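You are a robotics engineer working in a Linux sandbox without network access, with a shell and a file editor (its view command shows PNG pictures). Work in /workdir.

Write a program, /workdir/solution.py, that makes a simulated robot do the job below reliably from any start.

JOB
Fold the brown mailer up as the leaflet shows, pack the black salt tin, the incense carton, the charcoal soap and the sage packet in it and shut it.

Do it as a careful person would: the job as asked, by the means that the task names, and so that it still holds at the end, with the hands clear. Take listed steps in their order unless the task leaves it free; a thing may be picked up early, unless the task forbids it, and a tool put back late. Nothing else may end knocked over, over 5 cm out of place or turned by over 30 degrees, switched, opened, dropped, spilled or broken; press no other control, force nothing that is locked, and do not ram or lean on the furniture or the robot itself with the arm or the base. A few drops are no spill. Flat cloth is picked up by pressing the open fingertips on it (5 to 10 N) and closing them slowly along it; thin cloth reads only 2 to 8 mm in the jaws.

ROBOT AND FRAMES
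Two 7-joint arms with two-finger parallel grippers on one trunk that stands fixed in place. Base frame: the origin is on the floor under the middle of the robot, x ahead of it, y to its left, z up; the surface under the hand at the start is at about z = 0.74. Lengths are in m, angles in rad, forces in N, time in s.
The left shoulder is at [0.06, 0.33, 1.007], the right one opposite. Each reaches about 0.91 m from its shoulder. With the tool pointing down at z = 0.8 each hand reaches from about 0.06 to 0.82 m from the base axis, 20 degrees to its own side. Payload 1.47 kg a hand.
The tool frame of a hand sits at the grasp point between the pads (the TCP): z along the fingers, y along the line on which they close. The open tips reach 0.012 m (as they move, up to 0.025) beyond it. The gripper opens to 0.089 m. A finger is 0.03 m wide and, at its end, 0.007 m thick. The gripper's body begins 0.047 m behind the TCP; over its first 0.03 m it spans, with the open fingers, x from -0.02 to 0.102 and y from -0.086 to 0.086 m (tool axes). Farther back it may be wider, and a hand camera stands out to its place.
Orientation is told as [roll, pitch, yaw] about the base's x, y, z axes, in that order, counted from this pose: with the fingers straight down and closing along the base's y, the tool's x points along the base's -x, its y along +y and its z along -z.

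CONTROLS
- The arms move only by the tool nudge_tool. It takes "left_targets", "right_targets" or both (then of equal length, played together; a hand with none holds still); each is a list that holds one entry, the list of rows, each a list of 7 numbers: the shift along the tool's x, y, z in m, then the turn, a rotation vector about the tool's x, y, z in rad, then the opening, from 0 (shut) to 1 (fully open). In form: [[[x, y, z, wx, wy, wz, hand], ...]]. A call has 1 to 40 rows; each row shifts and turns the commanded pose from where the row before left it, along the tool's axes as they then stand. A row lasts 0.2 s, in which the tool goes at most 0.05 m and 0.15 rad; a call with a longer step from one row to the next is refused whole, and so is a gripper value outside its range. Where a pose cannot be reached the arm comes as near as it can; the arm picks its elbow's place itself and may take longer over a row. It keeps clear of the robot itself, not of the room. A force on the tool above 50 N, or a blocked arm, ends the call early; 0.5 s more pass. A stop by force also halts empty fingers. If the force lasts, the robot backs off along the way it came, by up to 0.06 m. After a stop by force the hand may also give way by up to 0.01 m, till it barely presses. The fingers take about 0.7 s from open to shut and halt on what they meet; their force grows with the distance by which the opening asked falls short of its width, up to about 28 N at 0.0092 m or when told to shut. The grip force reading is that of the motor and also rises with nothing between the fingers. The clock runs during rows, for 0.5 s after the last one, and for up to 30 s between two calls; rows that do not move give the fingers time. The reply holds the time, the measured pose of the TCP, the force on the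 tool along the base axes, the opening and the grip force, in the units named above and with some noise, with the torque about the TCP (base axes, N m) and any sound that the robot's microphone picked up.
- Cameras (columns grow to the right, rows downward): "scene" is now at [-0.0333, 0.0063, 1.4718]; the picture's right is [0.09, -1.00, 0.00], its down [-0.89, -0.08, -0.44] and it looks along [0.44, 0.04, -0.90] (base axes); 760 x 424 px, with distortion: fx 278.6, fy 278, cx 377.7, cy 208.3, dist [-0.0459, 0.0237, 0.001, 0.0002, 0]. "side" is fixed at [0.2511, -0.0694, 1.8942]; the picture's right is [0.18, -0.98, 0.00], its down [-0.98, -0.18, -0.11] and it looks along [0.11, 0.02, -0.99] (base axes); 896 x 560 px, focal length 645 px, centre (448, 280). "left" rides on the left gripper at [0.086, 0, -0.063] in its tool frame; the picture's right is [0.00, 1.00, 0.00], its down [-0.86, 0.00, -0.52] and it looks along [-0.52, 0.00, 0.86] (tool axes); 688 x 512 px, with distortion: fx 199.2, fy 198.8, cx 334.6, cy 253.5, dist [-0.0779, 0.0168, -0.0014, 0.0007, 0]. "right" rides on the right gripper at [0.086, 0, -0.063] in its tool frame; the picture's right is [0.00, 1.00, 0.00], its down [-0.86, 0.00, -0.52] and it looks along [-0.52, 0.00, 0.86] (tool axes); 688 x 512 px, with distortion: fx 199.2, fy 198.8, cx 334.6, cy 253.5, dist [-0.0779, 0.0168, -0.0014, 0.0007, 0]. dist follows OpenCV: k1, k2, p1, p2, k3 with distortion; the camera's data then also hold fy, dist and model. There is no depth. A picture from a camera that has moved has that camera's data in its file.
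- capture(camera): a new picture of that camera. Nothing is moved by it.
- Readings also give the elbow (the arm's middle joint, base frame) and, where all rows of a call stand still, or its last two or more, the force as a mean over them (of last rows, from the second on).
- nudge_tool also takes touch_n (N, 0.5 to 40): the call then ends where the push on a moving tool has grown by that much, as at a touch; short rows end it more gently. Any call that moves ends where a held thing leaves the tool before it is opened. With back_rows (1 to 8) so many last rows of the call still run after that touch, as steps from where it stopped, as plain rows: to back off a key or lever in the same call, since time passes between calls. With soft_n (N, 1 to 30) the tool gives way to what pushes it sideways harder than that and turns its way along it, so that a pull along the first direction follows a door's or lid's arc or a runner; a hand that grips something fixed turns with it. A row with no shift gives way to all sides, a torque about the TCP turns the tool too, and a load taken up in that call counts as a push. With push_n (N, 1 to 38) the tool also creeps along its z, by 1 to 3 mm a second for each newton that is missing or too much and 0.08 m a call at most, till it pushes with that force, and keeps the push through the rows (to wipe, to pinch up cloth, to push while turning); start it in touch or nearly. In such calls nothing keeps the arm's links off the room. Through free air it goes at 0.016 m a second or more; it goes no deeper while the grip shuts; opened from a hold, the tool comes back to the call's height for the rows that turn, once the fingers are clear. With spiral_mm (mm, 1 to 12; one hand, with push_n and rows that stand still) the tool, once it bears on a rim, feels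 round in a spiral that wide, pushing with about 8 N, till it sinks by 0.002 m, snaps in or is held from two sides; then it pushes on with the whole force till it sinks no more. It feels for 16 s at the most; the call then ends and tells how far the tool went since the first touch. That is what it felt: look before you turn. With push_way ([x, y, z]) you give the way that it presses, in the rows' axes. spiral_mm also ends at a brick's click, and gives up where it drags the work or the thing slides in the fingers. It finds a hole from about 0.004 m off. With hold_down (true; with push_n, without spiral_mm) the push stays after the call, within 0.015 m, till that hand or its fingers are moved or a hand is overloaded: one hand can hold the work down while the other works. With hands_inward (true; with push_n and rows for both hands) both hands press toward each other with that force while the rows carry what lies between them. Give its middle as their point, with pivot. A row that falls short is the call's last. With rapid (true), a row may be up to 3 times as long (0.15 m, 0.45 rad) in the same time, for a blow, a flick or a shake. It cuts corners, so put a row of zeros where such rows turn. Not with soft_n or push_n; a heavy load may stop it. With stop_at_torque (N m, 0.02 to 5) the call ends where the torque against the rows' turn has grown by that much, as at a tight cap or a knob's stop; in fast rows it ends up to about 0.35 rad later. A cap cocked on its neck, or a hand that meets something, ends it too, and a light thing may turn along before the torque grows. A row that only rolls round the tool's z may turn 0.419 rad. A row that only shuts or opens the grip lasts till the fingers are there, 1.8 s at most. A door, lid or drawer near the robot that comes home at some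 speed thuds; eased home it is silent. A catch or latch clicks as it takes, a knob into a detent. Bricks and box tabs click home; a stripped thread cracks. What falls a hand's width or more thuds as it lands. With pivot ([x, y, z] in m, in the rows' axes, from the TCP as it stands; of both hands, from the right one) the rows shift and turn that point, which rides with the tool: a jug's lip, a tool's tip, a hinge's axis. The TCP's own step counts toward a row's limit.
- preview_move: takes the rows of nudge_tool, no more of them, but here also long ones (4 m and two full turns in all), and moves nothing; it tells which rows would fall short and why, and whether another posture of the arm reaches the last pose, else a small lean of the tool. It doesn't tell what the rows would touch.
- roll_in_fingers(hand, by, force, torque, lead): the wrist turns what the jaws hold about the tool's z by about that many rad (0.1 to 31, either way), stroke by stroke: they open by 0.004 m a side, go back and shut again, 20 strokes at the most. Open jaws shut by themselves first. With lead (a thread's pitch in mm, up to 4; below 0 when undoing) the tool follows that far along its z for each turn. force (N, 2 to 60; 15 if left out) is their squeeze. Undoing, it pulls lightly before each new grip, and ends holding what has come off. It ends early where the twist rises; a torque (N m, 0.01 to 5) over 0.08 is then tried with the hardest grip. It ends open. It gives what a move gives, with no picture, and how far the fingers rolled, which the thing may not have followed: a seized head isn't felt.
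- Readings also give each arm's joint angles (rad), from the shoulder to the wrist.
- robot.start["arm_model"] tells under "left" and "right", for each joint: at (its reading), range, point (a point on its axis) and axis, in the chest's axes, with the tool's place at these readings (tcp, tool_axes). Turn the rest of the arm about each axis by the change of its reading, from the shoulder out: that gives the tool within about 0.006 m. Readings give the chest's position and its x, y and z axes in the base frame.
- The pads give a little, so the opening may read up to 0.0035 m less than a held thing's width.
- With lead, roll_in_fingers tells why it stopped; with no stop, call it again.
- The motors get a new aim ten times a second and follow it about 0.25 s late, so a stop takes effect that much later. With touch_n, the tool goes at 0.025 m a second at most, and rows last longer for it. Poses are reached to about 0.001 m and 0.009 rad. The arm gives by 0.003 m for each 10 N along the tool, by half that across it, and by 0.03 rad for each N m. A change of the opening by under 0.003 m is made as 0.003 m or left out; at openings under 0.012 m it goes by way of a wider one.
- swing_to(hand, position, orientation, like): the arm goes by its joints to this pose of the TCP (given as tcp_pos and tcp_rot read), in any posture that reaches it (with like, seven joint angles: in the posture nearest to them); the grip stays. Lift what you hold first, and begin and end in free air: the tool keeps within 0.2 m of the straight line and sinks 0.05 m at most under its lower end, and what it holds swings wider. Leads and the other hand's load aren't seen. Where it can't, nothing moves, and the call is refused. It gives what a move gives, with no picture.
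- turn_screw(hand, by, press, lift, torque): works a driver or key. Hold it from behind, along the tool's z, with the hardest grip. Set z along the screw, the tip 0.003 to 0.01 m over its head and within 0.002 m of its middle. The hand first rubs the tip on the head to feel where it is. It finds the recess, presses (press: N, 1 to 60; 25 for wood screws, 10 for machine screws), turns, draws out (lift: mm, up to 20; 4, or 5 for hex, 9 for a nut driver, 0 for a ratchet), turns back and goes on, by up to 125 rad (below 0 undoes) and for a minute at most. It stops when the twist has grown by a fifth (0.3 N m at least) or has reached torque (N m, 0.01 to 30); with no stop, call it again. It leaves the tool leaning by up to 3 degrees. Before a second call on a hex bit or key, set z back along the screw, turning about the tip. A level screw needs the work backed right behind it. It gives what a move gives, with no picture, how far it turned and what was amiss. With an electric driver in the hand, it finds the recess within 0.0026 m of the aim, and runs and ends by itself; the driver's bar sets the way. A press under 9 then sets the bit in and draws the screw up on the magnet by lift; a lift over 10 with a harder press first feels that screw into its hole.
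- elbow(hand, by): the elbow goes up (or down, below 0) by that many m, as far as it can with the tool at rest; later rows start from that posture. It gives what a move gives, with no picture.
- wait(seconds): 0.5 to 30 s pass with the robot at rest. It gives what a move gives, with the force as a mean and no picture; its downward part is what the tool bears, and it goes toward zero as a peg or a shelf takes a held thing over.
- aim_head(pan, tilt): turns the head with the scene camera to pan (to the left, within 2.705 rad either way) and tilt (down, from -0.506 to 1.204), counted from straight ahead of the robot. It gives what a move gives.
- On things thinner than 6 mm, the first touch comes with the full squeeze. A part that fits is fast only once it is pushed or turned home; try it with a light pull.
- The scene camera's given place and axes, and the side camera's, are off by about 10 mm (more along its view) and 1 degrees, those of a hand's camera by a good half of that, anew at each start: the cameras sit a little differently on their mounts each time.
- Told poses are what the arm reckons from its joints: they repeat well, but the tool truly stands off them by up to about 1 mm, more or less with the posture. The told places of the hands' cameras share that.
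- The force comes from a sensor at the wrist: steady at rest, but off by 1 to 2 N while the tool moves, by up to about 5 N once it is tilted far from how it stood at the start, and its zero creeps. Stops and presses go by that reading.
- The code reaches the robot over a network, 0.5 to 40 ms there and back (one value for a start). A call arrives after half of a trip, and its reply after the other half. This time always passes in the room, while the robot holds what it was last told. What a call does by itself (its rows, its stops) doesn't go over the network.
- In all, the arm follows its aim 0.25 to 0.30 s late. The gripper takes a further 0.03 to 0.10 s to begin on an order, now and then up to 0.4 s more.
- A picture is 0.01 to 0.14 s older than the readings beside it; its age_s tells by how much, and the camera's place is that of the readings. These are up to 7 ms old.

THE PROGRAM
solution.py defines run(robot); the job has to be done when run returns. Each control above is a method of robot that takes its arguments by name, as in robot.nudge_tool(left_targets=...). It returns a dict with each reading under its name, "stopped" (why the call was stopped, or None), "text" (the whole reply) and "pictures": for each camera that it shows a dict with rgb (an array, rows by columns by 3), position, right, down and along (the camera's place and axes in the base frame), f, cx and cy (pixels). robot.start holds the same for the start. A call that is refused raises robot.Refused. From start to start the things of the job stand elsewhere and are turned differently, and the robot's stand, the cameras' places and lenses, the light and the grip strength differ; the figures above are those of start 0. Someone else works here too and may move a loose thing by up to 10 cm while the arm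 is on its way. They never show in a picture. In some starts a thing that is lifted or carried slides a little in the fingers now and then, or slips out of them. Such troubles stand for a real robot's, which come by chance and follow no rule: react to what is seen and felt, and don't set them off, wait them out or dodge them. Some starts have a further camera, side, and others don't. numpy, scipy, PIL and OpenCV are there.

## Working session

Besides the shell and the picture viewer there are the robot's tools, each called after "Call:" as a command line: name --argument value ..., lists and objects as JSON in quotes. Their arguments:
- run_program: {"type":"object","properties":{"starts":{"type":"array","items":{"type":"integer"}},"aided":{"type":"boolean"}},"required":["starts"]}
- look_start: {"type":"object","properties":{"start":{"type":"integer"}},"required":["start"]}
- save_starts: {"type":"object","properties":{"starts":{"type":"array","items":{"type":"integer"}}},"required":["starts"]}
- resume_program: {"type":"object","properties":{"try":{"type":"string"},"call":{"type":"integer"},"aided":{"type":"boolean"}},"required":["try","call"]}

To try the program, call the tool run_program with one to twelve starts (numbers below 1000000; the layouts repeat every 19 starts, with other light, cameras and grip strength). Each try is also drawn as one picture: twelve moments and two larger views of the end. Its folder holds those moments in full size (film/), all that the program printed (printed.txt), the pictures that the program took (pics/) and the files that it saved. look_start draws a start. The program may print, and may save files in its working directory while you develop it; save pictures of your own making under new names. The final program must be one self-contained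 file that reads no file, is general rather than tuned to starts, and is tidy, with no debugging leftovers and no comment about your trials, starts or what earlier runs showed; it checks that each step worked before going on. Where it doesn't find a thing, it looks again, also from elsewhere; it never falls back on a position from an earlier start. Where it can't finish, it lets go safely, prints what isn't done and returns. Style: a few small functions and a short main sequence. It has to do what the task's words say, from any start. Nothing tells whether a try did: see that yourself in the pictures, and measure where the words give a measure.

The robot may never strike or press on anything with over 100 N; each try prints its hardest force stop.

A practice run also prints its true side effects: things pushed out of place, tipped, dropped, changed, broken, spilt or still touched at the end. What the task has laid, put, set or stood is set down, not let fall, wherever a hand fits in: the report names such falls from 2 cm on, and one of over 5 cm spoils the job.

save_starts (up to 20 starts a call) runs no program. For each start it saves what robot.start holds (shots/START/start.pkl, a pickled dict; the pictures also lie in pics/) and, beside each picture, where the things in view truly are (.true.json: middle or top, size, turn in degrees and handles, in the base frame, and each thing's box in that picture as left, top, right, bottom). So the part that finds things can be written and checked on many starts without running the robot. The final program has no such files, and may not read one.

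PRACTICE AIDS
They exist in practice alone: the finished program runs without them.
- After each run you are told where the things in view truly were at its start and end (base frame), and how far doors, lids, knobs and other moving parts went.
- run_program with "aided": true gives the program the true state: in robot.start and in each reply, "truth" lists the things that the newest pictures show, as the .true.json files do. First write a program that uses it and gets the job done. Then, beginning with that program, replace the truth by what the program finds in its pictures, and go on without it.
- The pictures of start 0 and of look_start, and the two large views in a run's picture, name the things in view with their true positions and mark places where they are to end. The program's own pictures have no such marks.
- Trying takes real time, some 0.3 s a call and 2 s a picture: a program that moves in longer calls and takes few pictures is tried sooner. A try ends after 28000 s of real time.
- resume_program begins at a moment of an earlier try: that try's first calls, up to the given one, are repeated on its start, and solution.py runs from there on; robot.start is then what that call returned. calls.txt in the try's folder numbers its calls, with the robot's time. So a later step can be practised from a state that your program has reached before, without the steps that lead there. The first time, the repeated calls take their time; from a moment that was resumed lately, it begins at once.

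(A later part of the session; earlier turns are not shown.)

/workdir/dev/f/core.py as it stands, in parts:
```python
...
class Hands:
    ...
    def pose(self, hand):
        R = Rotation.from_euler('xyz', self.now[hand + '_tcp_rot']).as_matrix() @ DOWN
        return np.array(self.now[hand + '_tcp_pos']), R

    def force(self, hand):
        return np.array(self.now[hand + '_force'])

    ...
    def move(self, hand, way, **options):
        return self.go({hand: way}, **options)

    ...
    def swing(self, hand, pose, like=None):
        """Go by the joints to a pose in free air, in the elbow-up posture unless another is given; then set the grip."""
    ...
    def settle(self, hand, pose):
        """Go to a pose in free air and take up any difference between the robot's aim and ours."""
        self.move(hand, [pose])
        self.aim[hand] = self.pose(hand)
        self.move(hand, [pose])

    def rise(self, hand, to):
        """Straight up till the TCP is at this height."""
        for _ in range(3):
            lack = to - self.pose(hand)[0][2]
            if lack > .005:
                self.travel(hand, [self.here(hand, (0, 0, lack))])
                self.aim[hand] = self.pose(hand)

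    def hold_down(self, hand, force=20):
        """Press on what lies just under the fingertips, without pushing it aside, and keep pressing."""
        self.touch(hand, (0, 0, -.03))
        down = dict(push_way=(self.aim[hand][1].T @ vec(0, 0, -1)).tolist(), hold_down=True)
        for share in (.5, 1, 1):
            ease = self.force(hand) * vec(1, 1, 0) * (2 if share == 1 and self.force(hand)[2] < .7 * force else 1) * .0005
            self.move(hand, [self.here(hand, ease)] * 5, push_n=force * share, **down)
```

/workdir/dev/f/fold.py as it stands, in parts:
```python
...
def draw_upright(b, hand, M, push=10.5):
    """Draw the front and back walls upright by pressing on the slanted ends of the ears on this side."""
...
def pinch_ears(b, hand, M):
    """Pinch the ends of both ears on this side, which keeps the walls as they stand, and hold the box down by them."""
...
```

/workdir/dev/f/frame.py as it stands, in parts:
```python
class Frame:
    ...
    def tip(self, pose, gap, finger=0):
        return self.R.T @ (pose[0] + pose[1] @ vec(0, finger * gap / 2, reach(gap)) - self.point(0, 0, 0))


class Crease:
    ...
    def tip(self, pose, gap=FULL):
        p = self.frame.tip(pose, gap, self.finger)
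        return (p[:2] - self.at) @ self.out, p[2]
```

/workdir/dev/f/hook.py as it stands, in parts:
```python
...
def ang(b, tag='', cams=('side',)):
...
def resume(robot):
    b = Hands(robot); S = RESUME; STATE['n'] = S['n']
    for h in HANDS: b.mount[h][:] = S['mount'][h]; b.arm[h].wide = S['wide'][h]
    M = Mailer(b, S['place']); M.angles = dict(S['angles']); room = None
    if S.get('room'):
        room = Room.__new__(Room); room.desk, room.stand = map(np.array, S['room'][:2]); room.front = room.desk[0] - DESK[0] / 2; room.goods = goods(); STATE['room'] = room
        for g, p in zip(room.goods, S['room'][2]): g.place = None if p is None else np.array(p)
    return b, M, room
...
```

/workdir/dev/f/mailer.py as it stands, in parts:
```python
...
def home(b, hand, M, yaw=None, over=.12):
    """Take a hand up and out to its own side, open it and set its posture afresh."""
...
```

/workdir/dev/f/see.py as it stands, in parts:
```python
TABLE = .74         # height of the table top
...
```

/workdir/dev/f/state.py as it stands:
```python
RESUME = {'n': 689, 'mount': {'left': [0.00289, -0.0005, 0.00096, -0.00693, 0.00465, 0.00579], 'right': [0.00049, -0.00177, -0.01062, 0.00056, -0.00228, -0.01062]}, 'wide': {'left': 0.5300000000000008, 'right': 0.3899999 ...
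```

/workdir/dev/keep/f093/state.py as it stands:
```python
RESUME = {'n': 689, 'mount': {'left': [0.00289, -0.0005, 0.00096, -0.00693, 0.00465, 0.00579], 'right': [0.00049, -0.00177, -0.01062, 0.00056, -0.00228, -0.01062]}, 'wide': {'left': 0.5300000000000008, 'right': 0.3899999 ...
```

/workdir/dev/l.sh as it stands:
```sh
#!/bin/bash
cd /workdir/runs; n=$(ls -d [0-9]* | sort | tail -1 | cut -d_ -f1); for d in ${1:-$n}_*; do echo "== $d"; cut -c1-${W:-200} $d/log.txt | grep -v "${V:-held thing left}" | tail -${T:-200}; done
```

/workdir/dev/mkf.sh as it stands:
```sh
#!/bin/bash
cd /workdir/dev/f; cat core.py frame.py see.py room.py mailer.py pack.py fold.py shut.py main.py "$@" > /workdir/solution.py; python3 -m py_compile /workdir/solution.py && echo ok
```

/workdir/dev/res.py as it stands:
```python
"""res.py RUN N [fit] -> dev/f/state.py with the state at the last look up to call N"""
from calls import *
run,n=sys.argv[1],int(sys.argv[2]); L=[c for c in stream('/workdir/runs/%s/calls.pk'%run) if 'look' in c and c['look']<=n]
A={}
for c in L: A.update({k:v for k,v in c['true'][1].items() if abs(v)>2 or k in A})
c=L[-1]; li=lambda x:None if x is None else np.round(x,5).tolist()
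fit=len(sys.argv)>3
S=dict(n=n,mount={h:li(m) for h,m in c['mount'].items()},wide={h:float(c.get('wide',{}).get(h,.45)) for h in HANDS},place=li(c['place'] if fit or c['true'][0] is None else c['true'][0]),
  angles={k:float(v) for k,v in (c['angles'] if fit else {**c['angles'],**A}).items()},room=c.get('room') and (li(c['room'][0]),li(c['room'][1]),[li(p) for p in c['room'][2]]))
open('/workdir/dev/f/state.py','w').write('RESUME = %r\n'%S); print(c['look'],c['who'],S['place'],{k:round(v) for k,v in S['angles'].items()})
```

```bash
cd /workdir && dev/py dev/calls.py 095_start9 362 414 lr | cut -c1-190
```

```text
362 settle nu |l tip[ 0.2 89.9 76.8] g60 F[ 0.1  0.3 -0.5] |r tip[ -30.1 -259.8  199.3] g88 F[-0.2 -0.1 -0.1]
363 settle nu |l tip[-0.2 90.1 77.2] g60 F[ 0.2  0.7 -0.6] |r tip[ -30.1 -259.8  199.4] g88 F[-0.2 -0.1 -0.1]
364 touch nu |l tip[-1.1 89.2 64.6] g60 F[ 0.1  0.9 -0.2] |r tip[ -30.2 -259.8  199.4] g88 F[-0.2 -0.1  0. ]
365 draw_upright nu |l tip[ 0.2 89.9 63.6] g60 F[0.6 0.3 2.4] |r tip[ -30.1 -259.8  199.3] g88 F[ 0.  -0.2  0. ]
366 draw_upright nu |l tip[ 0.1 89.7 61.9] g60 F[0.5 0.9 3.9] |r tip[ -30.1 -259.8  199.4] g88 F[ 0.  -0.2 -0.1]
367 draw_upright nu |l tip[ 0.6 89.4 59.3] g51 F[-0.3  0.2  6.1] |r tip[ -30.2 -259.8  199.4] g88 F[-0.1 -0.1  0. ]
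368 draw_upright nu |l tip[ 1.2 89.3 55.8] g38 F[-0.4  0.7  7. ] |r tip[ -30.2 -259.8  199.4] g88 F[ 0.  -0.1 -0.1]
369 draw_upright nu |l tip[ 1.9 88.7 54.9] g36 F[-1.   1.7 10. ] |r tip[ -30.2 -259.8  199.4] g88 F[ 0.  -0.1  0. ]
370 draw_upright nu |l tip[ 2.2 88.5 53. ] g31 F[-0.6  0.5  9.5] |r tip[ -30.2 -259.8  199.4] g88 F[-0.1 -0.2  0. ]
371 draw_upright nu |l tip[ 2.7 88.5 53. ] g32 F[-1.6  0.6 11.9] |r tip[ -30.3 -259.8  199.4] g88 F[-0.2 -0.1 -0.1]
  look 373 [ 0.391  0.032 -1.   ] {'left back ear': 83, 'left front ear': 84, 'left wall': 37, 'left rim': 13, 'left lining': 12, 'back': 88, 'front': 89, 'lid': -4, 'tuck': 10}
375 swing sw |l tip[ 2.8 88.5 52.7] g32 F[-1.   0.2 10.7] |r tip[  -1.  -101.4  201.9] g88 F[ 0.  -0.8 -0.2]
376 swing nu |l tip[ 2.8 88.5 52.7] g32 F[-1.1  0.2 10.6] |r tip[  -0.5 -101.5  189.6] g30 F[ 0.  -0.8 -0.1]
377 pinch_ears nu |l tip[ 2.7 88.4 52.6] g32 F[-1.4 -0.  10.9] |r tip[ -0.6 -86.1  79.8] g30 F[-0.3 -0.7 -0.4]
378 settle nu |l tip[ 2.6 88.4 52.5] g32 F[-1.3  0.1 11. ] |r tip[  0.  -96.2  64.7] g30 F[-0.3 -0.6 -0.2]
379 settle nu |l tip[ 2.6 88.4 52.5] g32 F[-1.1  0.1 10.5] |r tip[ -0.1 -96.3  64.8] g30 F[-0.2 -0.4 -0.1]
380 pinch_ears nu |l tip[ 2.7 88.4 52.5] g32 F[-1.1 -0.  10.6] |r tip[ -0.1 -95.   29.7] g20 F[ 0.2 -0.7 -0.2]
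381 pinch_ears nu |l tip[ 2.8 88.  52.4] g32 F[-0.7 -0.9  9.9] |r tip[  0.  -91.4  30.1] g3 F[-0.2  2.1  1.4]
382 pinch_ears nu |l tip[ 2.7 88.1 52.2] g31 F[-0.2 -0.9  9.4] |r tip[  0.1 -90.4  30.1] g3 F[-4.7 -0.6 14.6]
383 travel nu |l tip[ -0.8  89.9 139.1] g30 F[ 0.1  0.6 -0.6] |r tip[  0.4 -90.3  30. ] g3 F[-4.7 -0.5 14.4]
384 travel nu |l tip[ -0.2  89.5 146.1] g30 F[-0.   0.6 -0.6] |r tip[  0.4 -90.4  29.8] g3 F[-5.  -0.4 14.8]
385 travel nu |l tip[ -0.9  89.8 200.1] g89 F[-0.1  0.7 -0.6] |r tip[  0.5 -90.4  29.7] g3 F[-4.2 -0.3 13.9]
386 swing sw |l tip[-30.4 259.  199.7] g89 F[-0.   0.4 -0.4] |r tip[  0.8 -90.2  29.6] g3 F[-4.1 -0.7 13.6]
387 swing sw |l tip[ -7.9 227.4 192.7] g89 F[-0.   0.6 -0.5] |r tip[  1.  -90.3  29.5] g3 F[-3.8 -0.1 13.2]
388 swing nu |l tip[ -8.1 227.6 180.6] g0 F[-0.   0.4 -0.5] |r tip[  1.  -90.3  29.4] g3 F[-3.6 -0.1 13.2]
389 settle nu |l tip[ -8.7 226.8  59.9] g0 F[-0.1  0.1 -0.8] |r tip[  1.  -90.3  29.4] g3 F[-3.9 -0.3 13. ]
390 settle nu |l tip[ -6.7 227.   60.2] g0 F[-0.   0.5 -0.4] |r tip[  1.1 -90.3  29.4] g3 F[-3.2 -0.1 12.5]
391 roll_in nu |l tip[ -7.  104.1  79.1] g0 F[-0.3  1.3  0.2] |r tip[  1.2 -90.4  28.3] g3 F[-4.   0.2 13.5]
392 roll_in nu |l tip[-6.  75.1 67.9] g0 F[-0.8  4.7  8.1] |r tip[  2.  -90.9  28.4] g3 F[-2.8 -1.6 14.2]
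393 roll_in nu |l tip[-7.5 93.2 74. ] g36 F[0.4 0.5 2.2] |r tip[  2.2 -90.9  28. ] g3 F[-2.4 -1.2 13.6]
394 roll_in nu |l tip[-7.2 85.2 50.1] g20 F[ 1.2 -0.3 -0.1] |r tip[  2.1 -91.1  27.7] g3 F[-2.1 -1.1 12.8]
395 roll_in nu |l tip[-7.3 85.2 50. ] g20 F[1.3 1.2 3. ] |r tip[  2.1 -91.1  27.7] g3 F[-2.1 -1.1 13.4]
396 roll_in nu |l tip[-7.9 80.7  8. ] g31 F[ 0.4 -0.8  0.4] |r tip[  2.1 -91.1  27.6] g3 F[-2.2 -1.  12.9]
397 roll_in nu |l tip[-8.2 86.3 13.8] g17 F[ 0.6 -1.7 -2.4] |r tip[  2.5 -90.3  27.5] g3 F[-0.8 -1.2 13.6]
398 lock nu |l tip[-7.7 88.9 15.3] g12 F[ 0.5 -0.6 -0.7] |r tip[  2.8 -89.9  27. ] g3 F[-1.1  0.2 13.1]
399 lock nu |l tip[-8.  89.2 15.3] g9 F[ 0.8  3.2 -0.5] |r tip[  3.2 -90.6  26.8] g3 F[-1.1 -0.  13. ]
400 lock nu |l tip[-8.6 88.5 16. ] g30 F[ 0.1  0.1 -0.5] |r tip[  3.2 -90.6  26.8] g3 F[-1.   0.1 13.3]
401 travel nu |l tip[-8.5 88.9 84.3] g30 F[ 0.1  0.7 -0.6] |r tip[  3.2 -90.5  26.4] g3 F[-1.7 -0.3 14.3]
402 settle nu |l tip[-7.4 88.1 80.2] g0 F[ 0.5  0.5 -0.5] |r tip[  3.3 -90.6  26.4] g3 F[-1.3  0.2 13.1]
403 settle nu |l tip[-8.  88.  79.6] g0 F[ 0.2  0.7 -0.5] |r tip[  3.3 -90.6  26.4] g3 F[-1.3  0.1 13. ]
404 touch nu |l tip[-8.3 87.5 66.1] g0 F[-0.1  1.1  0.9] |r tip[  3.3 -90.7  26.3] g3 F[-1.1  0.2 13. ]
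405 hold_down nu |l tip[-8.1 87.7 65.6] g0 F[-3.5  1.4 10.3] |r tip[  3.3 -90.3  26.3] g3 F[-1.7 -1.2 15.2]
406 hold_down nu |l tip[-8.1 87.7 65.3] g0 F[-2.3  2.8 20.5] |r tip[  3.  -90.5  26.2] g3 F[-0.7  0.1 12.8]
407 hold_down nu |l tip[-8.2 87.8 65.4] g0 F[ 0.9 -0.2 19.9] |r tip[  3.  -90.5  26.2] g3 F[-1.   0.1 12.9]
408 travel nu |l tip[-13.3  91.1  72.6] g0 F[ 0.2  0.6 -0.5] |r tip[  3.1 -90.5  26.1] g3 F[-1.1 -0.1 13.1]
409 travel nu |l tip[-12.8  90.9  86.3] g0 F[ 0.1  0.9 -0.7] |r tip[  3.1 -90.5  26.1] g3 F[-0.9 -0.  12.6]
410 settle nu |l tip[-7.7 89.5 84.7] g34 F[ 0.2  0.8 -0.5] |r tip[  3.1 -90.5  26. ] g3 F[-0.8  0.2 12.4]
411 settle nu |l tip[-8.1 88.4 85.6] g34 F[ 0.3  0.7 -0.5] |r tip[  3.1 -90.5  26. ] g3 F[-0.9  0.1 12.6]
412 lock nu |l tip[-8.5 87.7 66.6] g34 F[ 0.3  0.8 -0.6] |r tip[  3.2 -90.4  25.6] g3 F[-1.3 -0.2 13.2]
413 lock nu |l tip[-3.7 88.5 57. ] g42 F[ 0.1  1.3 -2.4] |r tip[  4.6 -92.2  25.3] g3 F[0. 0. 1.]
414 let_go nu |l tip[-2.6 88.5 60. ] g50 F[ 0.4  0.9 -0.1] |r tip[  4.3 -91.6  25.3] g3 F[ 0.1 -0.3 -0.5]
```

```bash
cd /workdir && dev/py dev/calls.py 095_start5 392 431 lr | cut -c1-190; dev/l.sh 095 | grep -A1 draw_upright
```

```text
392 draw_upright nu |l tip[ 1.9 90.7 54.4] g36 F[-0.9  0.1  9.5] |r tip[ -29.6 -260.6  199.9] g89 F[0.4 0.6 0.1]
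393 draw_upright nu |l tip[ 1.3 90.4 53.3] g33 F[-1.5  0.4 11. ] |r tip[ -29.7 -260.6  199.9] g89 F[0.3 0.6 0.2]
394 draw_upright nu |l tip[ 1.9 90.5 52.8] g30 F[-0.7  0.1 10.9] |r tip[ -29.6 -260.6  199.9] g89 F[0.4 0.7 0.1]
  look 396 [ 0.389  0.067 -2.   ] {'left back ear': 82, 'left front ear': 82, 'left wall': 36, 'left rim': 10, 'left lining': 16, 'back': 88, 'front': 88, 'lid': -3, 'tuck': 11}
398 swing sw |l tip[ 1.8 90.4 52.5] g30 F[-0.3 -0.1 10. ] |r tip[  -1.1 -100.3  202.7] g89 F[0.5 0.6 0.3]
399 swing nu |l tip[ 1.8 90.4 52.5] g30 F[-0.3 -0.  10.1] |r tip[  -0.5 -100.4  190.2] g30 F[0.5 0.6 0.4]
400 pinch_ears nu |l tip[ 1.7 90.4 52.4] g30 F[-0.8 -0.1 10.5] |r tip[ -0.6 -85.5  80.2] g30 F[0.3 0.7 0.5]
401 settle nu |l tip[ 1.7 90.4 52.4] g30 F[-0.5  0.1 10.2] |r tip[ -0.4 -95.8  65. ] g30 F[0.6 0.5 0.3]
402 settle nu |l tip[ 1.7 90.4 52.4] g30 F[-0.5 -0.1 10.2] |r tip[  0.7 -94.7  65.3] g30 F[0.2 0.8 0.4]
403 pinch_ears nu |l tip[ 1.7 90.4 52.4] g30 F[-0.3 -0.2  9.9] |r tip[  0.8 -93.8  30.3] g20 F[0.4 0.5 0.4]
404 pinch_ears nu |l tip[ 1.7 90.3 52.4] g30 F[-0.3 -0.3 10. ] |r tip[  0.9 -90.3  29.5] g3 F[0.3 3.2 0.4]
405 pinch_ears nu |l tip[ 1.6 90.3 52.3] g30 F[-0.2 -0.4  9.5] |r tip[  0.9 -88.9  29.4] g3 F[-5.5  0.  14.2]
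406 travel nu |l tip[ -2.   91.6 139.9] g29 F[-0.6  0.3  0.2] |r tip[  1.7 -88.9  29. ] g3 F[-3.9  0.3 13.7]
407 travel nu |l tip[ -0.8  91.4 145.5] g29 F[-0.5  0.1  0. ] |r tip[  1.7 -88.9  29. ] g3 F[-3.9  0.2 13.5]
408 travel nu |l tip[-29.8 259.8 199.4] g89 F[-0.9 -0.   0.2] |r tip[  1.8 -88.9  28.9] g3 F[-4.2 -0.2 15.4]
409 swing sw |l tip[-30.1 260.  199.6] g89 F[-0.4  0.3  0.2] |r tip[  1.8 -89.   28.9] g3 F[-3.9  0.1 13.8]
410 swing sw |l tip[ -7.6 227.9 192.3] g89 F[-0.6 -0.4  0.4] |r tip[  1.9 -89.1  28.7] g3 F[-3.3  0.3 12.8]
411 swing nu |l tip[ -7.1 227.8 180.3] g0 F[-0.6 -0.2  0.3] |r tip[  2.  -89.   28.7] g3 F[-3.4  0.5 12.6]
412 settle nu |l tip[ -8.  227.7  60.1] g0 F[-0.7  0.1  0.3] |r tip[  2.  -89.   28.6] g3 F[-3.6  0.3 13.1]
413 settle nu |l tip[ -7.1 227.8  60.5] g0 F[-0.4  0.4  0.4] |r tip[  2.  -89.   28.6] g3 F[-2.9  0.3 12.4]
414 roll_in nu |l tip[ -7.4 104.3  78.9] g0 F[-0.1  0.7  1.2] |r tip[  2.1 -89.2  28.5] g3 F[-4.4  0.4 14.2]
415 roll_in nu |l tip[-6.6 75.3 65.4] g0 F[-0.9  1.9  5.8] |r tip[  2.7 -89.7  28.2] g3 F[-3.  -0.2 13.8]
416 roll_in nu |l tip[-7.5 93.7 72.9] g36 F[-0.7 -0.   2. ] |r tip[  2.6 -89.4  27.9] g3 F[-2.8 -1.1 13.8]
417 roll_in nu |l tip[-6.5 85.3 51.5] g21 F[-1.3  1.3  7.9] |r tip[  2.7 -89.5  27.8] g3 F[-2.3  0.2 12.5]
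418 roll_in nu |l tip[-7.5 80.6  7.5] g31 F[-0.4 -1.2  1.2] |r tip[  2.7 -89.5  27.6] g3 F[-2.7  0.1 13.6]
419 roll_in nu |l tip[-6.6 86.4 14.2] g17 F[-0.  -2.7 -1.9] |r tip[  3.5 -89.1  27.7] g3 F[-1.6 -0.7 15. ]
420 lock nu |l tip[-6.9 90.3 14.9] g10 F[ 0.5  2.6 -0.1] |r tip[  4.  -88.7  27.2] g3 F[-0.8  0.7 13.5]
421 lock nu |l tip[-7.  90.2 15.2] g10 F[-0.1  2.   0.3] |r tip[  4.  -88.6  26.8] g3 F[-1.1  0.6 13.5]
422 lock nu |l tip[-6.5 89.2 14.6] g30 F[-0.5 -0.1  0.1] |r tip[  4.1 -88.6  26.7] g3 F[-1.1  0.9 13.2]
423 travel nu |l tip[-7.3 90.  85.9] g30 F[-0.5 -0.1  0.1] |r tip[  4.1 -88.7  26.7] g3 F[-1.   1.1 13.6]
424 settle nu |l tip[-7.3 88.8 79.7] g0 F[-0.6 -0.1 -0.2] |r tip[  4.1 -88.7  26.6] g3 F[-0.9  0.9 13.5]
425 settle nu |l tip[-7.  88.6 80.2] g0 F[-0.6  0.3 -0.1] |r tip[  4.1 -88.6  26.6] g3 F[-0.2  0.7 12.4]
426 touch nu |l tip[-8.4 88.5 66.3] g0 F[-0.9  0.8  1.1] |r tip[  4.1 -88.5  26.5] g3 F[-1.9 -0.1 14.9]
427 hold_down nu |l tip[-8.2 87.6 65.8] g0 F[-3.7  0.4  9. ] |r tip[  4.1 -88.5  26.4] g3 F[-1.2  0.2 14.5]
428 hold_down nu |l tip[-8.1 87.3 65.4] g0 F[-2.2  1.  19.8] |r tip[  4.2 -88.5  26.3] g3 F[-1.5  0.2 14.7]
429 hold_down nu |l tip[-8.2 87.3 65.4] g0 F[-0.5  1.3 19.5] |r tip[  4.1 -88.5  26.3] g3 F[-1.6  0.1 14.6]
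430  nu |l tip[-8.2 87.3 65.3] g0 F[-0.9  1.4 19.9] |r tip[  1.8 -91.   18.7] g20 F[0.1 0.6 0.5]
431 travel nu |l tip[-8.2 87.3 65.3] g0 F[-0.8  1.6 19.1] |r tip[  1.4 -90.8 145.1] g20 F[0.1 0.7 0.3]
412 draw_upright e[-0.3  0.2 -0.4] back=88/87 front=90/88 lw=40/35 lid=-2/0
  #451 lock: stopped in row 3 (left hand): the force on the tool passed its limit at 67 N (the readings are from after the stop); the commanded pose is now the mea
--
396 draw_upright e[ 0.2 -0.4 -0.1] back=88/87 front=88/88 lw=36/35 lid=-3/0
  #420 lock: heard: click, click
--
440 draw_upright e[-0.  -1.7  0.5] back=88/87 front=89/88 lw=39/35 lid=-2/0
  #479 lock: stopped in row 3 (left hand): the force on the tool passed its limit at 78 N (the readings are from after the stop); the commanded pose is now the mea
--
373 draw_upright e[-0.1 -1.2 -0.1] back=88/87 front=89/88 lw=37/35 lid=-4/0
  #413 lock: stopped in row 3 (left hand): the force on the tool passed its limit at 76 N (the readings are from after the stop); the commanded pose is now the mea
```

```bash
cd /workdir; for r in 084_start1 088_start3 088_start16; do echo $r; dev/py dev/calls.py $r 0 2000 l | grep -E 'roll_in|lock|hold_down' | sed -n '/roll_in/,$p' | head -13 | cut -c1-100; grep click runs/$r/log.txt; done
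```

```text
084_start1
430 roll_in nu |l tip[ -7.2 104.4  79.4] g0 F[0.1 0.3 1.1]
431 roll_in nu |l tip[-5.8 75.1 66.1] g0 F[-0.3  1.7  5.3]
432 roll_in nu |l tip[-7.5 93.5 73. ] g36 F[-1.   0.   1.9]
433 roll_in nu |l tip[-6.7 85.4 51.9] g20 F[-2.  -0.3  7.6]
434 roll_in nu |l tip[-7.3 80.6  8.3] g32 F[ 0.2 -1.   1. ]
435 roll_in nu |l tip[-6.6 87.3 15.1] g14 F[ 0.2  0.6 -0.3]
436 roll_in nu |l tip[-7.  87.2 14.9] g15 F[ 0.8  1.5 -0.2]
437 roll_in nu |l tip[-7.3 86.9 14.9] g15 F[0.5 2.5 0.1]
438 lock nu |l tip[-7.8 89.4 15.3] g10 F[0.3 0.4 0.1]
439 lock nu |l tip[-7.5 89.2 15.3] g10 F[1.5 2.2 0.1]
440 lock nu |l tip[-8.  89.1 15.6] g30 F[-0.1  0.   0.2]
445 hold_down nu |l tip[-7.5 87.2 66.3] g0 F[-3.8  0.2 10.3]
446 hold_down nu |l tip[-7.5 87.2 65.6] g0 F[-1.7  2.4 19.9]
  #438 lock: heard: click, click
  #466 lock: heard: click, click
088_start3
401 roll_in nu |l tip[ -8.9 107.1  78.5] g0 F[0.  1.2 0.8]
402 roll_in nu |l tip[-7.1 77.6 66.6] g0 F[0.2 2.8 6.7]
403 roll_in nu |l tip[-8.2 95.4 73.2] g36 F[-0.9  0.2  2.9]
404 roll_in nu |l tip[-7.9 87.4 52.3] g20 F[-2.1  0.7  9.6]
405 roll_in nu |l tip[-8.7 82.6  8. ] g32 F[ 0.5 -0.4  2. ]
406 roll_in nu |l tip[-8.3 88.7 14.4] g14 F[-0.2 -0.5  0.3]
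407 lock nu |l tip[-7.8 91.7 14.4] g9 F[ 0.4 -0.4  0.5]
408 lock nu |l tip[-8.2 91.7 14.9] g9 F[ 0.5 -0.6  0.2]
409 lock nu |l tip[-8.4 91.7 15.1] g30 F[-0.1  0.4  0.2]
414 hold_down nu |l tip[-8.4 89.3 65.9] g0 F[-3.2  0.6  8.9]
415 hold_down nu |l tip[-8.2 88.7 64.8] g0 F[-3.1  2.6 19.6]
416 hold_down nu |l tip[-8.2 88.7 64.8] g0 F[-0.4  0.4 19.5]
428 roll_in nu |l tip[-8.3 86.6 64.6] g0 F[-0.9  0.1 19.9]
  #413 lock/hold_down/touch: heard: click, click
  #434 lock: heard: click, click
088_start16
473 roll_in nu |l tip[ -8.5 105.6  79.1] g0 F[-0.4  1.4  0.6]
474 roll_in nu |l tip[-7.6 76.5 65.8] g0 F[0.2 2.4 6.1]
475 roll_in nu |l tip[-8.5 94.2 73.2] g36 F[1.  0.6 2. ]
476 roll_in nu |l tip[-7.9 85.9 52.1] g20 F[ 0.1 -0.5  1.8]
477 roll_in nu |l tip[-7.9 86.2 51.6] g20 F[-1.1  0.2  8.1]
478 roll_in nu |l tip[-9.2 82.1  7.8] g31 F[ 0.3 -0.7  1. ]
479 roll_in nu |l tip[-9.2 89.7 14.4] g14 F[0.  0.4 0.5]
480 lock nu |l tip[-9.1 91.4 15.6] g10 F[0.5 1.5 0.2]
481 lock nu |l tip[-9.2 91.4 14.8] g10 F[0.1 2.1 0.3]
482 lock nu |l tip[-8.3 91.1 15.4] g30 F[ 0.2  0.5 -0.1]
487 hold_down nu |l tip[-8.8 88.1 66. ] g0 F[-2.9  0.6  9.1]
488 hold_down nu |l tip[-9.  87.6 65.3] g0 F[-3.4  0.2 19.4]
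489 hold_down nu |l tip[-9.  87.6 65.3] g0 F[-0.2  1.3 19.9]
  #480 lock: heard: click, click
  #508 lock: heard: click, click
```

```bash
cd /workdir && grep -h click runs/07[4-9]*/log.txt runs/08[0-8]*/log.txt | sed -e 's/#[0-9]* //' | sort | uniq -c; dev/py dev/calls.py 095_start12 408 452 l | cut -c1-120 | tail -26;  dev/py dev/calls.py 095_start7 436 480 l | cut -c1-120 | tail -26
```

```text
      5   lock/hold_down/touch: heard: click, click
     23   lock: heard: click, click
      1   roll_in: heard: click, click
427 swing nu |l tip[ -6.3 228.5 180.1] g0 F[-0.5  0.2  0.3]
428 settle nu |l tip[ -7.  228.7  59.7] g0 F[-0.4 -0.1 -0.1]
429 settle nu |l tip[ -6.2 227.9  59.8] g0 F[-0.7 -0.1 -0.2]
430 roll_in nu |l tip[ -7.  104.9  78.9] g0 F[0.  0.6 0.8]
431 roll_in nu |l tip[-6.  75.4 65.9] g0 F[-0.2  2.1  5.3]
432 roll_in nu |l tip[-6.6 93.5 73.1] g36 F[-1.   0.1  2.1]
433 roll_in nu |l tip[-6.7 87.2 52.4] g20 F[-4.   3.9 11.4]
434 roll_in nu |l tip[-6.4 81.   8.1] g31 F[-0.8 -1.   1.6]
435 roll_in nu |l tip[-7.1 87.1 14.4] g18 F[-0.5 -1.7 -1.7]
436 lock nu |l tip[-6.4 91.  14.6] g9 F[-0.7  3.7  0.1]
437 lock nu |l tip[-6.7 90.9 14.9] g9 F[-0.2  3.2  0.6]
438 lock nu |l tip[-6.6 90.2 15.2] g30 F[-0.5 -0.4  0.1]
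439 travel nu |l tip[-6.6 90.3 85. ] g30 F[-0.7  0.4 -0.7]
440 settle nu |l tip[-7.4 88.6 81.1] g0 F[-0.9  0.3  0. ]
441 settle nu |l tip[-7.8 89.5 80. ] g0 F[-0.9  0.2  0. ]
442 touch nu |l tip[-7.8 89.2 66.3] g0 F[-0.7  0.7  0.8]
443 hold_down nu |l tip[-7.9 89.  65.4] g0 F[-2.8  1.9 10.6]
444 hold_down nu |l tip[-7.8 89.  65.1] g0 F[-3.1  1.8 20.8]
445 hold_down nu |l tip[-7.8 89.1 65.2] g0 F[-0.6 -0.1 21. ]
446 travel nu |l tip[-12.8  92.5  73. ] g0 F[-0.8  0.3 -0.2]
447 travel nu |l tip[-12.4  92.2  86.3] g0 F[-0.8  0.3 -0.4]
448 settle nu |l tip[-7.9 90.1 85.2] g34 F[-0.7  0.2 -0.3]
449 settle nu |l tip[-7.6 90.8 85.4] g34 F[-0.8  0.  -0.4]
450 lock nu |l tip[-8.2 91.5 60.3] g34 F[-1.6  1.2  1.5]
451 lock nu |l tip[-3.  91.9 58.3] g26 F[-2.1  5.6  4.7]
452 let_go nu |l tip[-2.8 90.3 58. ] g34 F[-0.7  0.5  1.8]
455 swing nu |l tip[-10.  226.2 180.3] g0 F[-0.1  0.2  0.2]
456 settle nu |l tip[-10.  226.2  59.8] g0 F[-0.1  0.4  0. ]
457 settle nu |l tip[ -9.7 226.   60.2] g0 F[-0.   0.2  0.2]
458 roll_in nu |l tip[ -8.5 102.8  79.1] g0 F[0.3 0.9 0.5]
459 roll_in nu |l tip[-2.1 78.1 71. ] g0 F[ 1.  15.9 14.1]
460 roll_in nu |l tip[-8.4 91.8 74.4] g36 F[-1.  -0.2  2.8]
461 roll_in nu |l tip[-7.4 83.8 52.8] g20 F[-1.4  0.5  8.4]
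462 roll_in nu |l tip[-8.7 78.9  8.1] g32 F[-0.4 -1.3  1. ]
463 roll_in nu |l tip[-9.3 84.6 14.5] g21 F[-0.9 -4.2 -1.5]
464 lock nu |l tip[-8.4 89.7 14.9] g10 F[-0.6  3.9  0.3]
465 lock nu |l tip[-8.5 90.  15.2] g10 F[0.1 3.7 0.5]
466 lock nu |l tip[-8.3 88.2 16.1] g30 F[ 0.1 -0.4  0.4]
467 travel nu |l tip[-8.6 88.1 84.6] g30 F[-0.6  0.3  0.1]
468 settle nu |l tip[-8.2 87.9 80. ] g0 F[-0.4  0.1  0.6]
469 settle nu |l tip[-8.9 87.2 80. ] g0 F[-0.2  0.2  0.2]
470 touch nu |l tip[-9.1 86.8 67.8] g0 F[-0.5  0.8  1.5]
471 hold_down nu |l tip[-8.6 86.8 66.7] g0 F[-2.3  1.1  9.5]
472 hold_down nu |l tip[-8.8 86.6 65.7] g0 F[-5.1  2.1 21.8]
473 hold_down nu |l tip[-8.8 86.7 65.8] g0 F[ 0.6  0.2 18.9]
474 travel nu |l tip[-14.3  89.6  74.1] g0 F[0.1 0.1 0.1]
475 travel nu |l tip[-14.4  89.6  86.3] g0 F[-0.2  0.1  0.5]
476 settle nu |l tip[-8.6 88.6 85.2] g34 F[-0.4  0.4  0.3]
477 settle nu |l tip[-9.  88.8 84.3] g34 F[-0.8  0.5  0.5]
478 lock nu |l tip[-9.3 88.4 61.4] g34 F[-0.4  1.1  1.4]
479 lock nu |l tip[-3.6 88.  60.4] g23 F[-2.9  2.   6.7]
480 let_go nu |l tip[-4.  88.3 61.7] g31 F[-0.4 -0.   0.5]
```

```bash
cd /workdir && dev/py dev/res.py 095_start9 360 fit && cat > dev/f/e.py <<'E'
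def rep(b, M, tag, h='left'):
    ang(b, '%s %s o%.1f g%.0f F%s r%s' % (tag, np.round(M.tip(b.pose(h), b.gap[h]) * 1e3, 1), b.now[h + '_opening'] * 1e3, b.now[h + '_gripper_force'], np.round(b.force(h), 1),
        np.round(M.tip(b.pose('right'), b.gap['right'])[2] * 1e3, 1)), ('right', 'left', 'side'))
def roll(b, hand, M):
    at, b.clicks = partial(by_wall, M, hand), 0
    b.swing(hand, at(.135, .18, yaw=40))
    b.settle(hand, at(.135, .06, yaw=40))
    b.move(hand, [at(.08, .075, yaw=30), at(.04, .081, yaw=15), at(.012, .079)], step=.01); rep(b, M, 'up')
    b.move(hand, [at(.003, .079), at(-.004, .078), at(-.011, .073), at(-.017, .063)], step=.002); rep(b, M, 'rim')
    b.move(hand, [at(-.017, .073, gap) for gap in np.linspace(0, .036, 10)], step=.004)
    b.move(hand, [at(-.019, .057, .036, 8, 8), *(at(-.018, .056, gap, 8, 8) for gap in (.031, .026, .021, .021)), at(-.016, .049, .019, 4, 4)], step=.002); rep(b, M, 'bend')
    b.move(hand, [at(-.016, .049, .019, 4, 4), at(-.024, .043, .028), at(-.028, .022, .032), at(-.028, .008, .032)], step=.004); rep(b, M, 'down')
    b.move(hand, [at(.0015 - gap, .02 - .35 * gap, gap) for gap in np.arange(.0285, .014, -.0035)]); rep(b, M, 'close')
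def taps(b, hand, M):
    at = partial(by_wall, M, hand)
    for ask in np.arange(.0102, .007, -.0005):
        b.move(hand, [at(-.0034 - gap / 2, .015, gap) for gap in [ask + .0035] * 2 + [ask] * 5]); rep(b, M, 'tap %.1f' % (ask * 1e3))
    b.move(hand, [at(-.0034 - gap / 2, .015, gap) for gap in (.018, .018, .03, .03)]); rep(b, M, 'open')
    b.rise(hand, TABLE + .11)
    b.settle(hand, at(-.004, .08))
    b.hold_down(hand, 20); rep(b, M, 'pressed')
def run(robot):
    b, M, room = resume(robot)
    draw_upright(b, 'left', M)
    pinch_ears(b, 'right', M); rep(b, M, 'pinched')
    home(b, 'left', M, over=.17)
    roll(b, 'left', M); taps(b, 'left', M)
    b.rise('left', TABLE + .11); rep(b, M, 'off')
E
dev/mkf.sh hook.py state.py e.py; grep -E "^(35[7-9]|36[01]) " runs/095_start9/calls.txt
```

```text
359  [0.39045, 0.03067, -0.98487] {'front': 77, 'back': 75, 'tuck': 9, 'lid': 3, 'left back ear': 82, 'left front ear': 82, 'right back ear': 82, 'right front ear': 82, 'left wall': 47, 'left rim': 8, 'left lining': 17, 'right wall': 47, 'right rim': 8, 'right lining': 17}
ok
357 560.2 s swing_to
358 560.2 s capture
359 560.3 s capture
360 561.3 s capture
361 564.0 s nudge_tool
```

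Call:
resume_program --try "095_start9" --call 360 --aided true

```text
start 9: the program ran to its end; ended at 662 s after 102 calls; force stops 0; side effects: order box right front ear is still touched; order box right back ear is still touched; picture: runs/096_start9/film.png
truly, at the start (base frame, m): brown mailer middle [0.398, 0.009, 0.741], turned -92.0 degrees; black salt tin middle [0.326, 0.359, 0.749], turned -58.0 degrees; brown mailer inside top [0.402, 0.009, 0.743], turned -92.0 degrees; incense carton middle [0.258, 0.19, 0.749], turned 6.0 degrees; charcoal soap middle [0.264, -0.26, 0.749], turned 136.0 degrees; sage packet middle [0.381, -0.389, 0.749], turned 146.0 degrees; leaflet middle [0.625, -0.392, 0.873], turned -91.0 degrees; brown mailer left outer wall middle [0.402, 0.134, 0.741], turned to -0.0 degrees (shut 90.0, open 0.0); brown mailer left back ear middle [0.489, 0.121, 0.741], turned to 0.0 degrees (shut 90.0, open 0.0); brown mailer left wall top middle [0.404, 0.169, 0.741], turned to 0.0 degrees (shut 90.0, open 0.0); brown mailer left inner wall middle [0.405, 0.203, 0.741], turned to 0.0 degrees (shut 90.0, open 0.0); brown mailer right lid wing middle [0.569, -0.103, 0.741], turned to 0.0 degrees (shut 90.0, open 0.0); brown mailer right back ear middle [0.48, -0.109, 0.741], turned to 0.0 degrees (shut 90.0, open 0.0); brown mailer left front ear middle [0.315, 0.127, 0.741], turned to -0.0 degrees (shut 90.0, open 0.0); brown mailer back wall middle [0.486, 0.006, 0.741], turned to -0.0 degrees (shut 90.0, open 0.0); brown mailer left lid wing middle [0.576, 0.108, 0.741], turned to 0.0 degrees (shut 90.0, open 0.0)
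truly, at the end (base frame, m): brown mailer middle [0.393, 0.032, 0.742], turned -91.0 degrees; black salt tin middle [0.526, 0.438, 0.75], turned -48.0 degrees; brown mailer inside top [0.397, 0.032, 0.743], turned -91.0 degrees; incense carton middle [0.407, 0.443, 0.749], turned 59.0 degrees; charcoal soap middle [0.264, -0.26, 0.749], turned 136.0 degrees; sage packet middle [0.381, -0.389, 0.749], turned 146.0 degrees; brown mailer right front ear middle [0.362, -0.058, 0.771], turned to 89.8 degrees (shut 90.0, open 0.0); brown mailer right back ear middle [0.424, -0.058, 0.772], turned to 89.8 degrees (shut 90.0, open 0.0); brown mailer right outer wall middle [0.392, -0.086, 0.762], turned to 40.0 degrees (shut 90.0, open 0.0); brown mailer left inner wall middle [0.395, 0.134, 0.802], turned to 65.9 degrees (shut 90.0, open 0.0); brown mailer right wall top middle [0.392, -0.112, 0.785], turned to 16.0 degrees (shut 90.0, open 0.0); brown mailer left lid wing middle [0.451, 0.136, 0.86], turned to -1.4 degrees (shut 90.0, open 0.0); brown mailer left wall top middle [0.395, 0.165, 0.793], turned to 53.8 degrees (shut 90.0, open 0.0); brown mailer right inner wall middle [0.392, -0.127, 0.816], turned to 7.9 degrees (shut 90.0, open 0.0); brown mailer left front ear middle [0.364, 0.123, 0.771], turned to 88.2 degrees (shut 90.0, open 0.0); brown mailer left outer wall middle [0.395, 0.146, 0.766], turned to 49.6 degrees (shut 90.0, open 0.0)
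truly, parts that move: brown mailer left outer wall turns from 90 (shut) to 0 (open) degrees: -0 at the start, -0 to 91.3 on the way, 49.6 at the end; brown mailer left back ear turns from 90 (shut) to 0 (open) degrees: 0 at the start, -1.2 to 134.5 on the way, 86.8 at the end; brown mailer left wall top turns from 90 (shut) to 0 (open) degrees: 0 at the start, -0.2 to 98.5 on the way, 53.8 at the end; brown mailer left inner wall turns from 90 (shut) to 0 (open) degrees: 0 at the start, 0 to 110.7 on the way, 65.9 at the end; brown mailer right lid wing turns from 90 (shut) to 0 (open) degrees: 0 at the start, -0.7 to 0.2 on the way, -0.6 at the end; brown mailer right back ear turns from 90 (shut) to 0 (open) degrees: 0 at the start, -1.6 to 135.4 on the way, 89.8 at the end; brown mailer left front ear turns from 90 (shut) to 0 (open) degrees: -0 at the start, -11.2 to 129.7 on the way, 88.2 at the end; brown mailer back wall turns from 90 (shut) to 0 (open) degrees: -0 at the start, -0 to 88.5 on the way, 88.5 at the end
```

```bash
cd /workdir && dev/l.sh
```

```text
== 096_start9
373 draw_upright e[ 0.3 -1.1  0. ] back=88/87 front=90/88 lbe=84/82 lfe=85/82 ll=12/17 lr=13/8 lw=39/35 lid=-3/0 tuck=10/9
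385 pinched [ 2.1 89.3 51.7] o30.4 g0 F[-0.5 -0.3  9.5] r30.4 [ 0.392  0.032 -1.   ] back=88.3 front=90.0 lbe=83.1 lfe=84.8 ll=11.7 lr=13.3 lw=37.1 rbe=89.8 rfe=89.8 rl=7.9 rr=16.0 rw=40.0
397 up [ -8.3 105.4  79.1] o0.0 g19 F[ 0.3  1.6 -0.1] r29.6  back=88.9 front=90.6 lfe=89.2 ll=14.7 lr=17.6 lw=84.3 lg=-1.4
401 rim [-6.8 75.7 65.8] o0.0 g20 F[0.1 2.5 4.5] r29.3  lbe=90.0 lfe=90.0 ll=18.5 lr=79.1 lw=90.4 rbe=90.2 rfe=90.3
406 bend [-7.4 87.  52.1] o20.0 g3 F[-1.7  1.6  7.9] r29.0  front=91.1 ll=41.5 lr=98.5 lw=88.7
410 down [-7.7 81.2  8.3] o31.2 g1 F[ 0.4 -0.4  0.5] r28.9  ll=62.0
414 close [-8.1 86.9 14.1] o18.1 g10 F[ 0.9 -1.9 -2. ] r29.0  ll=96.8 lr=74.7
418 tap 10.2 [-8.  90.7 14.2] o10.8 g6 F[ 0.6  2.7 -1.8] r28.8  back=89.4 ll=109.5 lr=69.3 lw=89.9
422 tap 9.7 [-7.9 90.9 14.9] o10.8 g2 F[ 0.   3.2 -0.3] r28.7  
427 tap 9.2 [-7.9 90.9 15.3] o10.4 g2 F[ 0.5  3.4 -0.4] r28.6  
431 tap 8.7 [-7.8 91.1 15.1] o9.9 g3 F[0.2 4.2 1.3] r28.6  
435 tap 8.2 [-7.8 90.9 15.2] o10.4 g6 F[ 0.9  3.2 -0.4] r28.6  
439 tap 7.7 [-8.2 91.2 15.2] o9.2 g7 F[0.7 4.7 0.1] r28.5  ll=110.6
443 tap 7.2 [-7.6 91.  14.9] o9.2 g17 F[ 0.7  3.3 -0.4] r28.4  
447 open [-7.8 89.2 15.2] o29.5 g1 F[ 0.5  0.1 -0.2] r28.3  ll=96.5 lr=70.0 lw=89.2
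457 pressed [-7.4 89.4 65.4] o0.0 g19 F[-1.1  0.  20.7] r27.5  back=90.0 front=92.3 lbe=86.8 lfe=88.1 ll=66.2 lr=53.8 lw=49.6
462 off [-11.9  92.8  86.1] o0.0 g19 F[ 0.3  0.6 -0.7] r27.0  back=90.6
```

```bash
cd /workdir && python3 - <<'E'
s=open('dev/f/e.py').read()
s=s.replace("""        b.move(hand, [at(-.0034 - gap / 2, .015, gap) for gap in [ask + .0035] * 2 + [ask] * 5]); rep(b, M, 'tap %.1f' % (ask * 1e3))
""","""        b.move(hand, [at(-.0034 - gap / 2, z, gap) for gap, z in [(ask + .0035, .013), (ask + .0035, .017)] + [(ask, .017)] * 4 + [(ask, .015), (ask, .013)]]); rep(b, M, 'tap %.1f' % (ask * 1e3))
""")
open('dev/f/e.py','w').write(s)
E
dev/mkf.sh hook.py state.py e.py
```

```text
ok
```

Call:
resume_program --try "095_start9" --call 360 --aided true

```text
start 9: the program ran to its end; ended at 658 s after 102 calls; force stops 0; side effects: order box right front ear is still touched; order box right back ear is still touched; picture: runs/097_start9/film.png
truly, at the start (base frame, m): brown mailer middle [0.398, 0.009, 0.741], turned -92.0 degrees; black salt tin middle [0.326, 0.359, 0.749], turned -58.0 degrees; brown mailer inside top [0.402, 0.009, 0.743], turned -92.0 degrees; incense carton middle [0.258, 0.19, 0.749], turned 6.0 degrees; charcoal soap middle [0.264, -0.26, 0.749], turned 136.0 degrees; sage packet middle [0.381, -0.389, 0.749], turned 146.0 degrees; leaflet middle [0.625, -0.392, 0.873], turned -91.0 degrees; brown mailer left outer wall middle [0.402, 0.134, 0.741], turned to -0.0 degrees (shut 90.0, open 0.0); brown mailer left back ear middle [0.489, 0.121, 0.741], turned to 0.0 degrees (shut 90.0, open 0.0); brown mailer left wall top middle [0.404, 0.169, 0.741], turned to 0.0 degrees (shut 90.0, open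 0.0); brown mailer left inner wall middle [0.405, 0.203, 0.741], turned to 0.0 degrees (shut 90.0, open 0.0); brown mailer right lid wing middle [0.569, -0.103, 0.741], turned to 0.0 degrees (shut 90.0, open 0.0); brown mailer right back ear middle [0.48, -0.109, 0.741], turned to 0.0 degrees (shut 90.0, open 0.0); brown mailer left front ear middle [0.315, 0.127, 0.741], turned to -0.0 degrees (shut 90.0, open 0.0); brown mailer back wall middle [0.486, 0.006, 0.741], turned to -0.0 degrees (shut 90.0, open 0.0); brown mailer left lid wing middle [0.576, 0.108, 0.741], turned to 0.0 degrees (shut 90.0, open 0.0)
truly, at the end (base frame, m): brown mailer middle [0.393, 0.032, 0.742], turned -91.0 degrees; black salt tin middle [0.526, 0.438, 0.75], turned -48.0 degrees; brown mailer inside top [0.397, 0.032, 0.743], turned -91.0 degrees; incense carton middle [0.407, 0.443, 0.749], turned 59.0 degrees; charcoal soap middle [0.264, -0.26, 0.749], turned 136.0 degrees; sage packet middle [0.381, -0.389, 0.749], turned 146.0 degrees; brown mailer right front ear middle [0.361, -0.057, 0.771], turned to 89.9 degrees (shut 90.0, open 0.0); brown mailer right back ear middle [0.423, -0.058, 0.772], turned to 89.8 degrees (shut 90.0, open 0.0); brown mailer right outer wall middle [0.391, -0.084, 0.763], turned to 42.8 degrees (shut 90.0, open 0.0); brown mailer left inner wall middle [0.395, 0.134, 0.803], turned to 66.0 degrees (shut 90.0, open 0.0); brown mailer right wall top middle [0.391, -0.109, 0.787], turned to 16.2 degrees (shut 90.0, open 0.0); brown mailer left lid wing middle [0.45, 0.136, 0.86], turned to -1.4 degrees (shut 90.0, open 0.0); brown mailer right inner wall middle [0.391, -0.123, 0.818], turned to 8.0 degrees (shut 90.0, open 0.0); brown mailer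 left wall top middle [0.396, 0.165, 0.794], turned to 53.6 degrees (shut 90.0, open 0.0); brown mailer left front ear middle [0.364, 0.123, 0.771], turned to 88.1 degrees (shut 90.0, open 0.0); brown mailer left outer wall middle [0.395, 0.146, 0.767], turned to 50.0 degrees (shut 90.0, open 0.0)
truly, parts that move: brown mailer left outer wall turns from 90 (shut) to 0 (open) degrees: -0 at the start, -0 to 90.4 on the way, 50 at the end; brown mailer left back ear turns from 90 (shut) to 0 (open) degrees: 0 at the start, 0 to 90 on the way, 86.8 at the end; brown mailer left wall top turns from 90 (shut) to 0 (open) degrees: 0 at the start, 0 to 98.5 on the way, 53.6 at the end; brown mailer left inner wall turns from 90 (shut) to 0 (open) degrees: 0 at the start, 0 to 110.6 on the way, 66 at the end; brown mailer right lid wing turns from 90 (shut) to 0 (open) degrees: 0 at the start, -0.6 to 0 on the way, -0.6 at the end; brown mailer right back ear turns from 90 (shut) to 0 (open) degrees: 0 at the start, 0 to 90.3 on the way, 89.8 at the end; brown mailer left front ear turns from 90 (shut) to 0 (open) degrees: -0 at the start, -0 to 90 on the way, 88.1 at the end; brown mailer back wall turns from 90 (shut) to 0 (open) degrees: -0 at the start, -0 to 88.2 on the way, 88.2 at the end
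```

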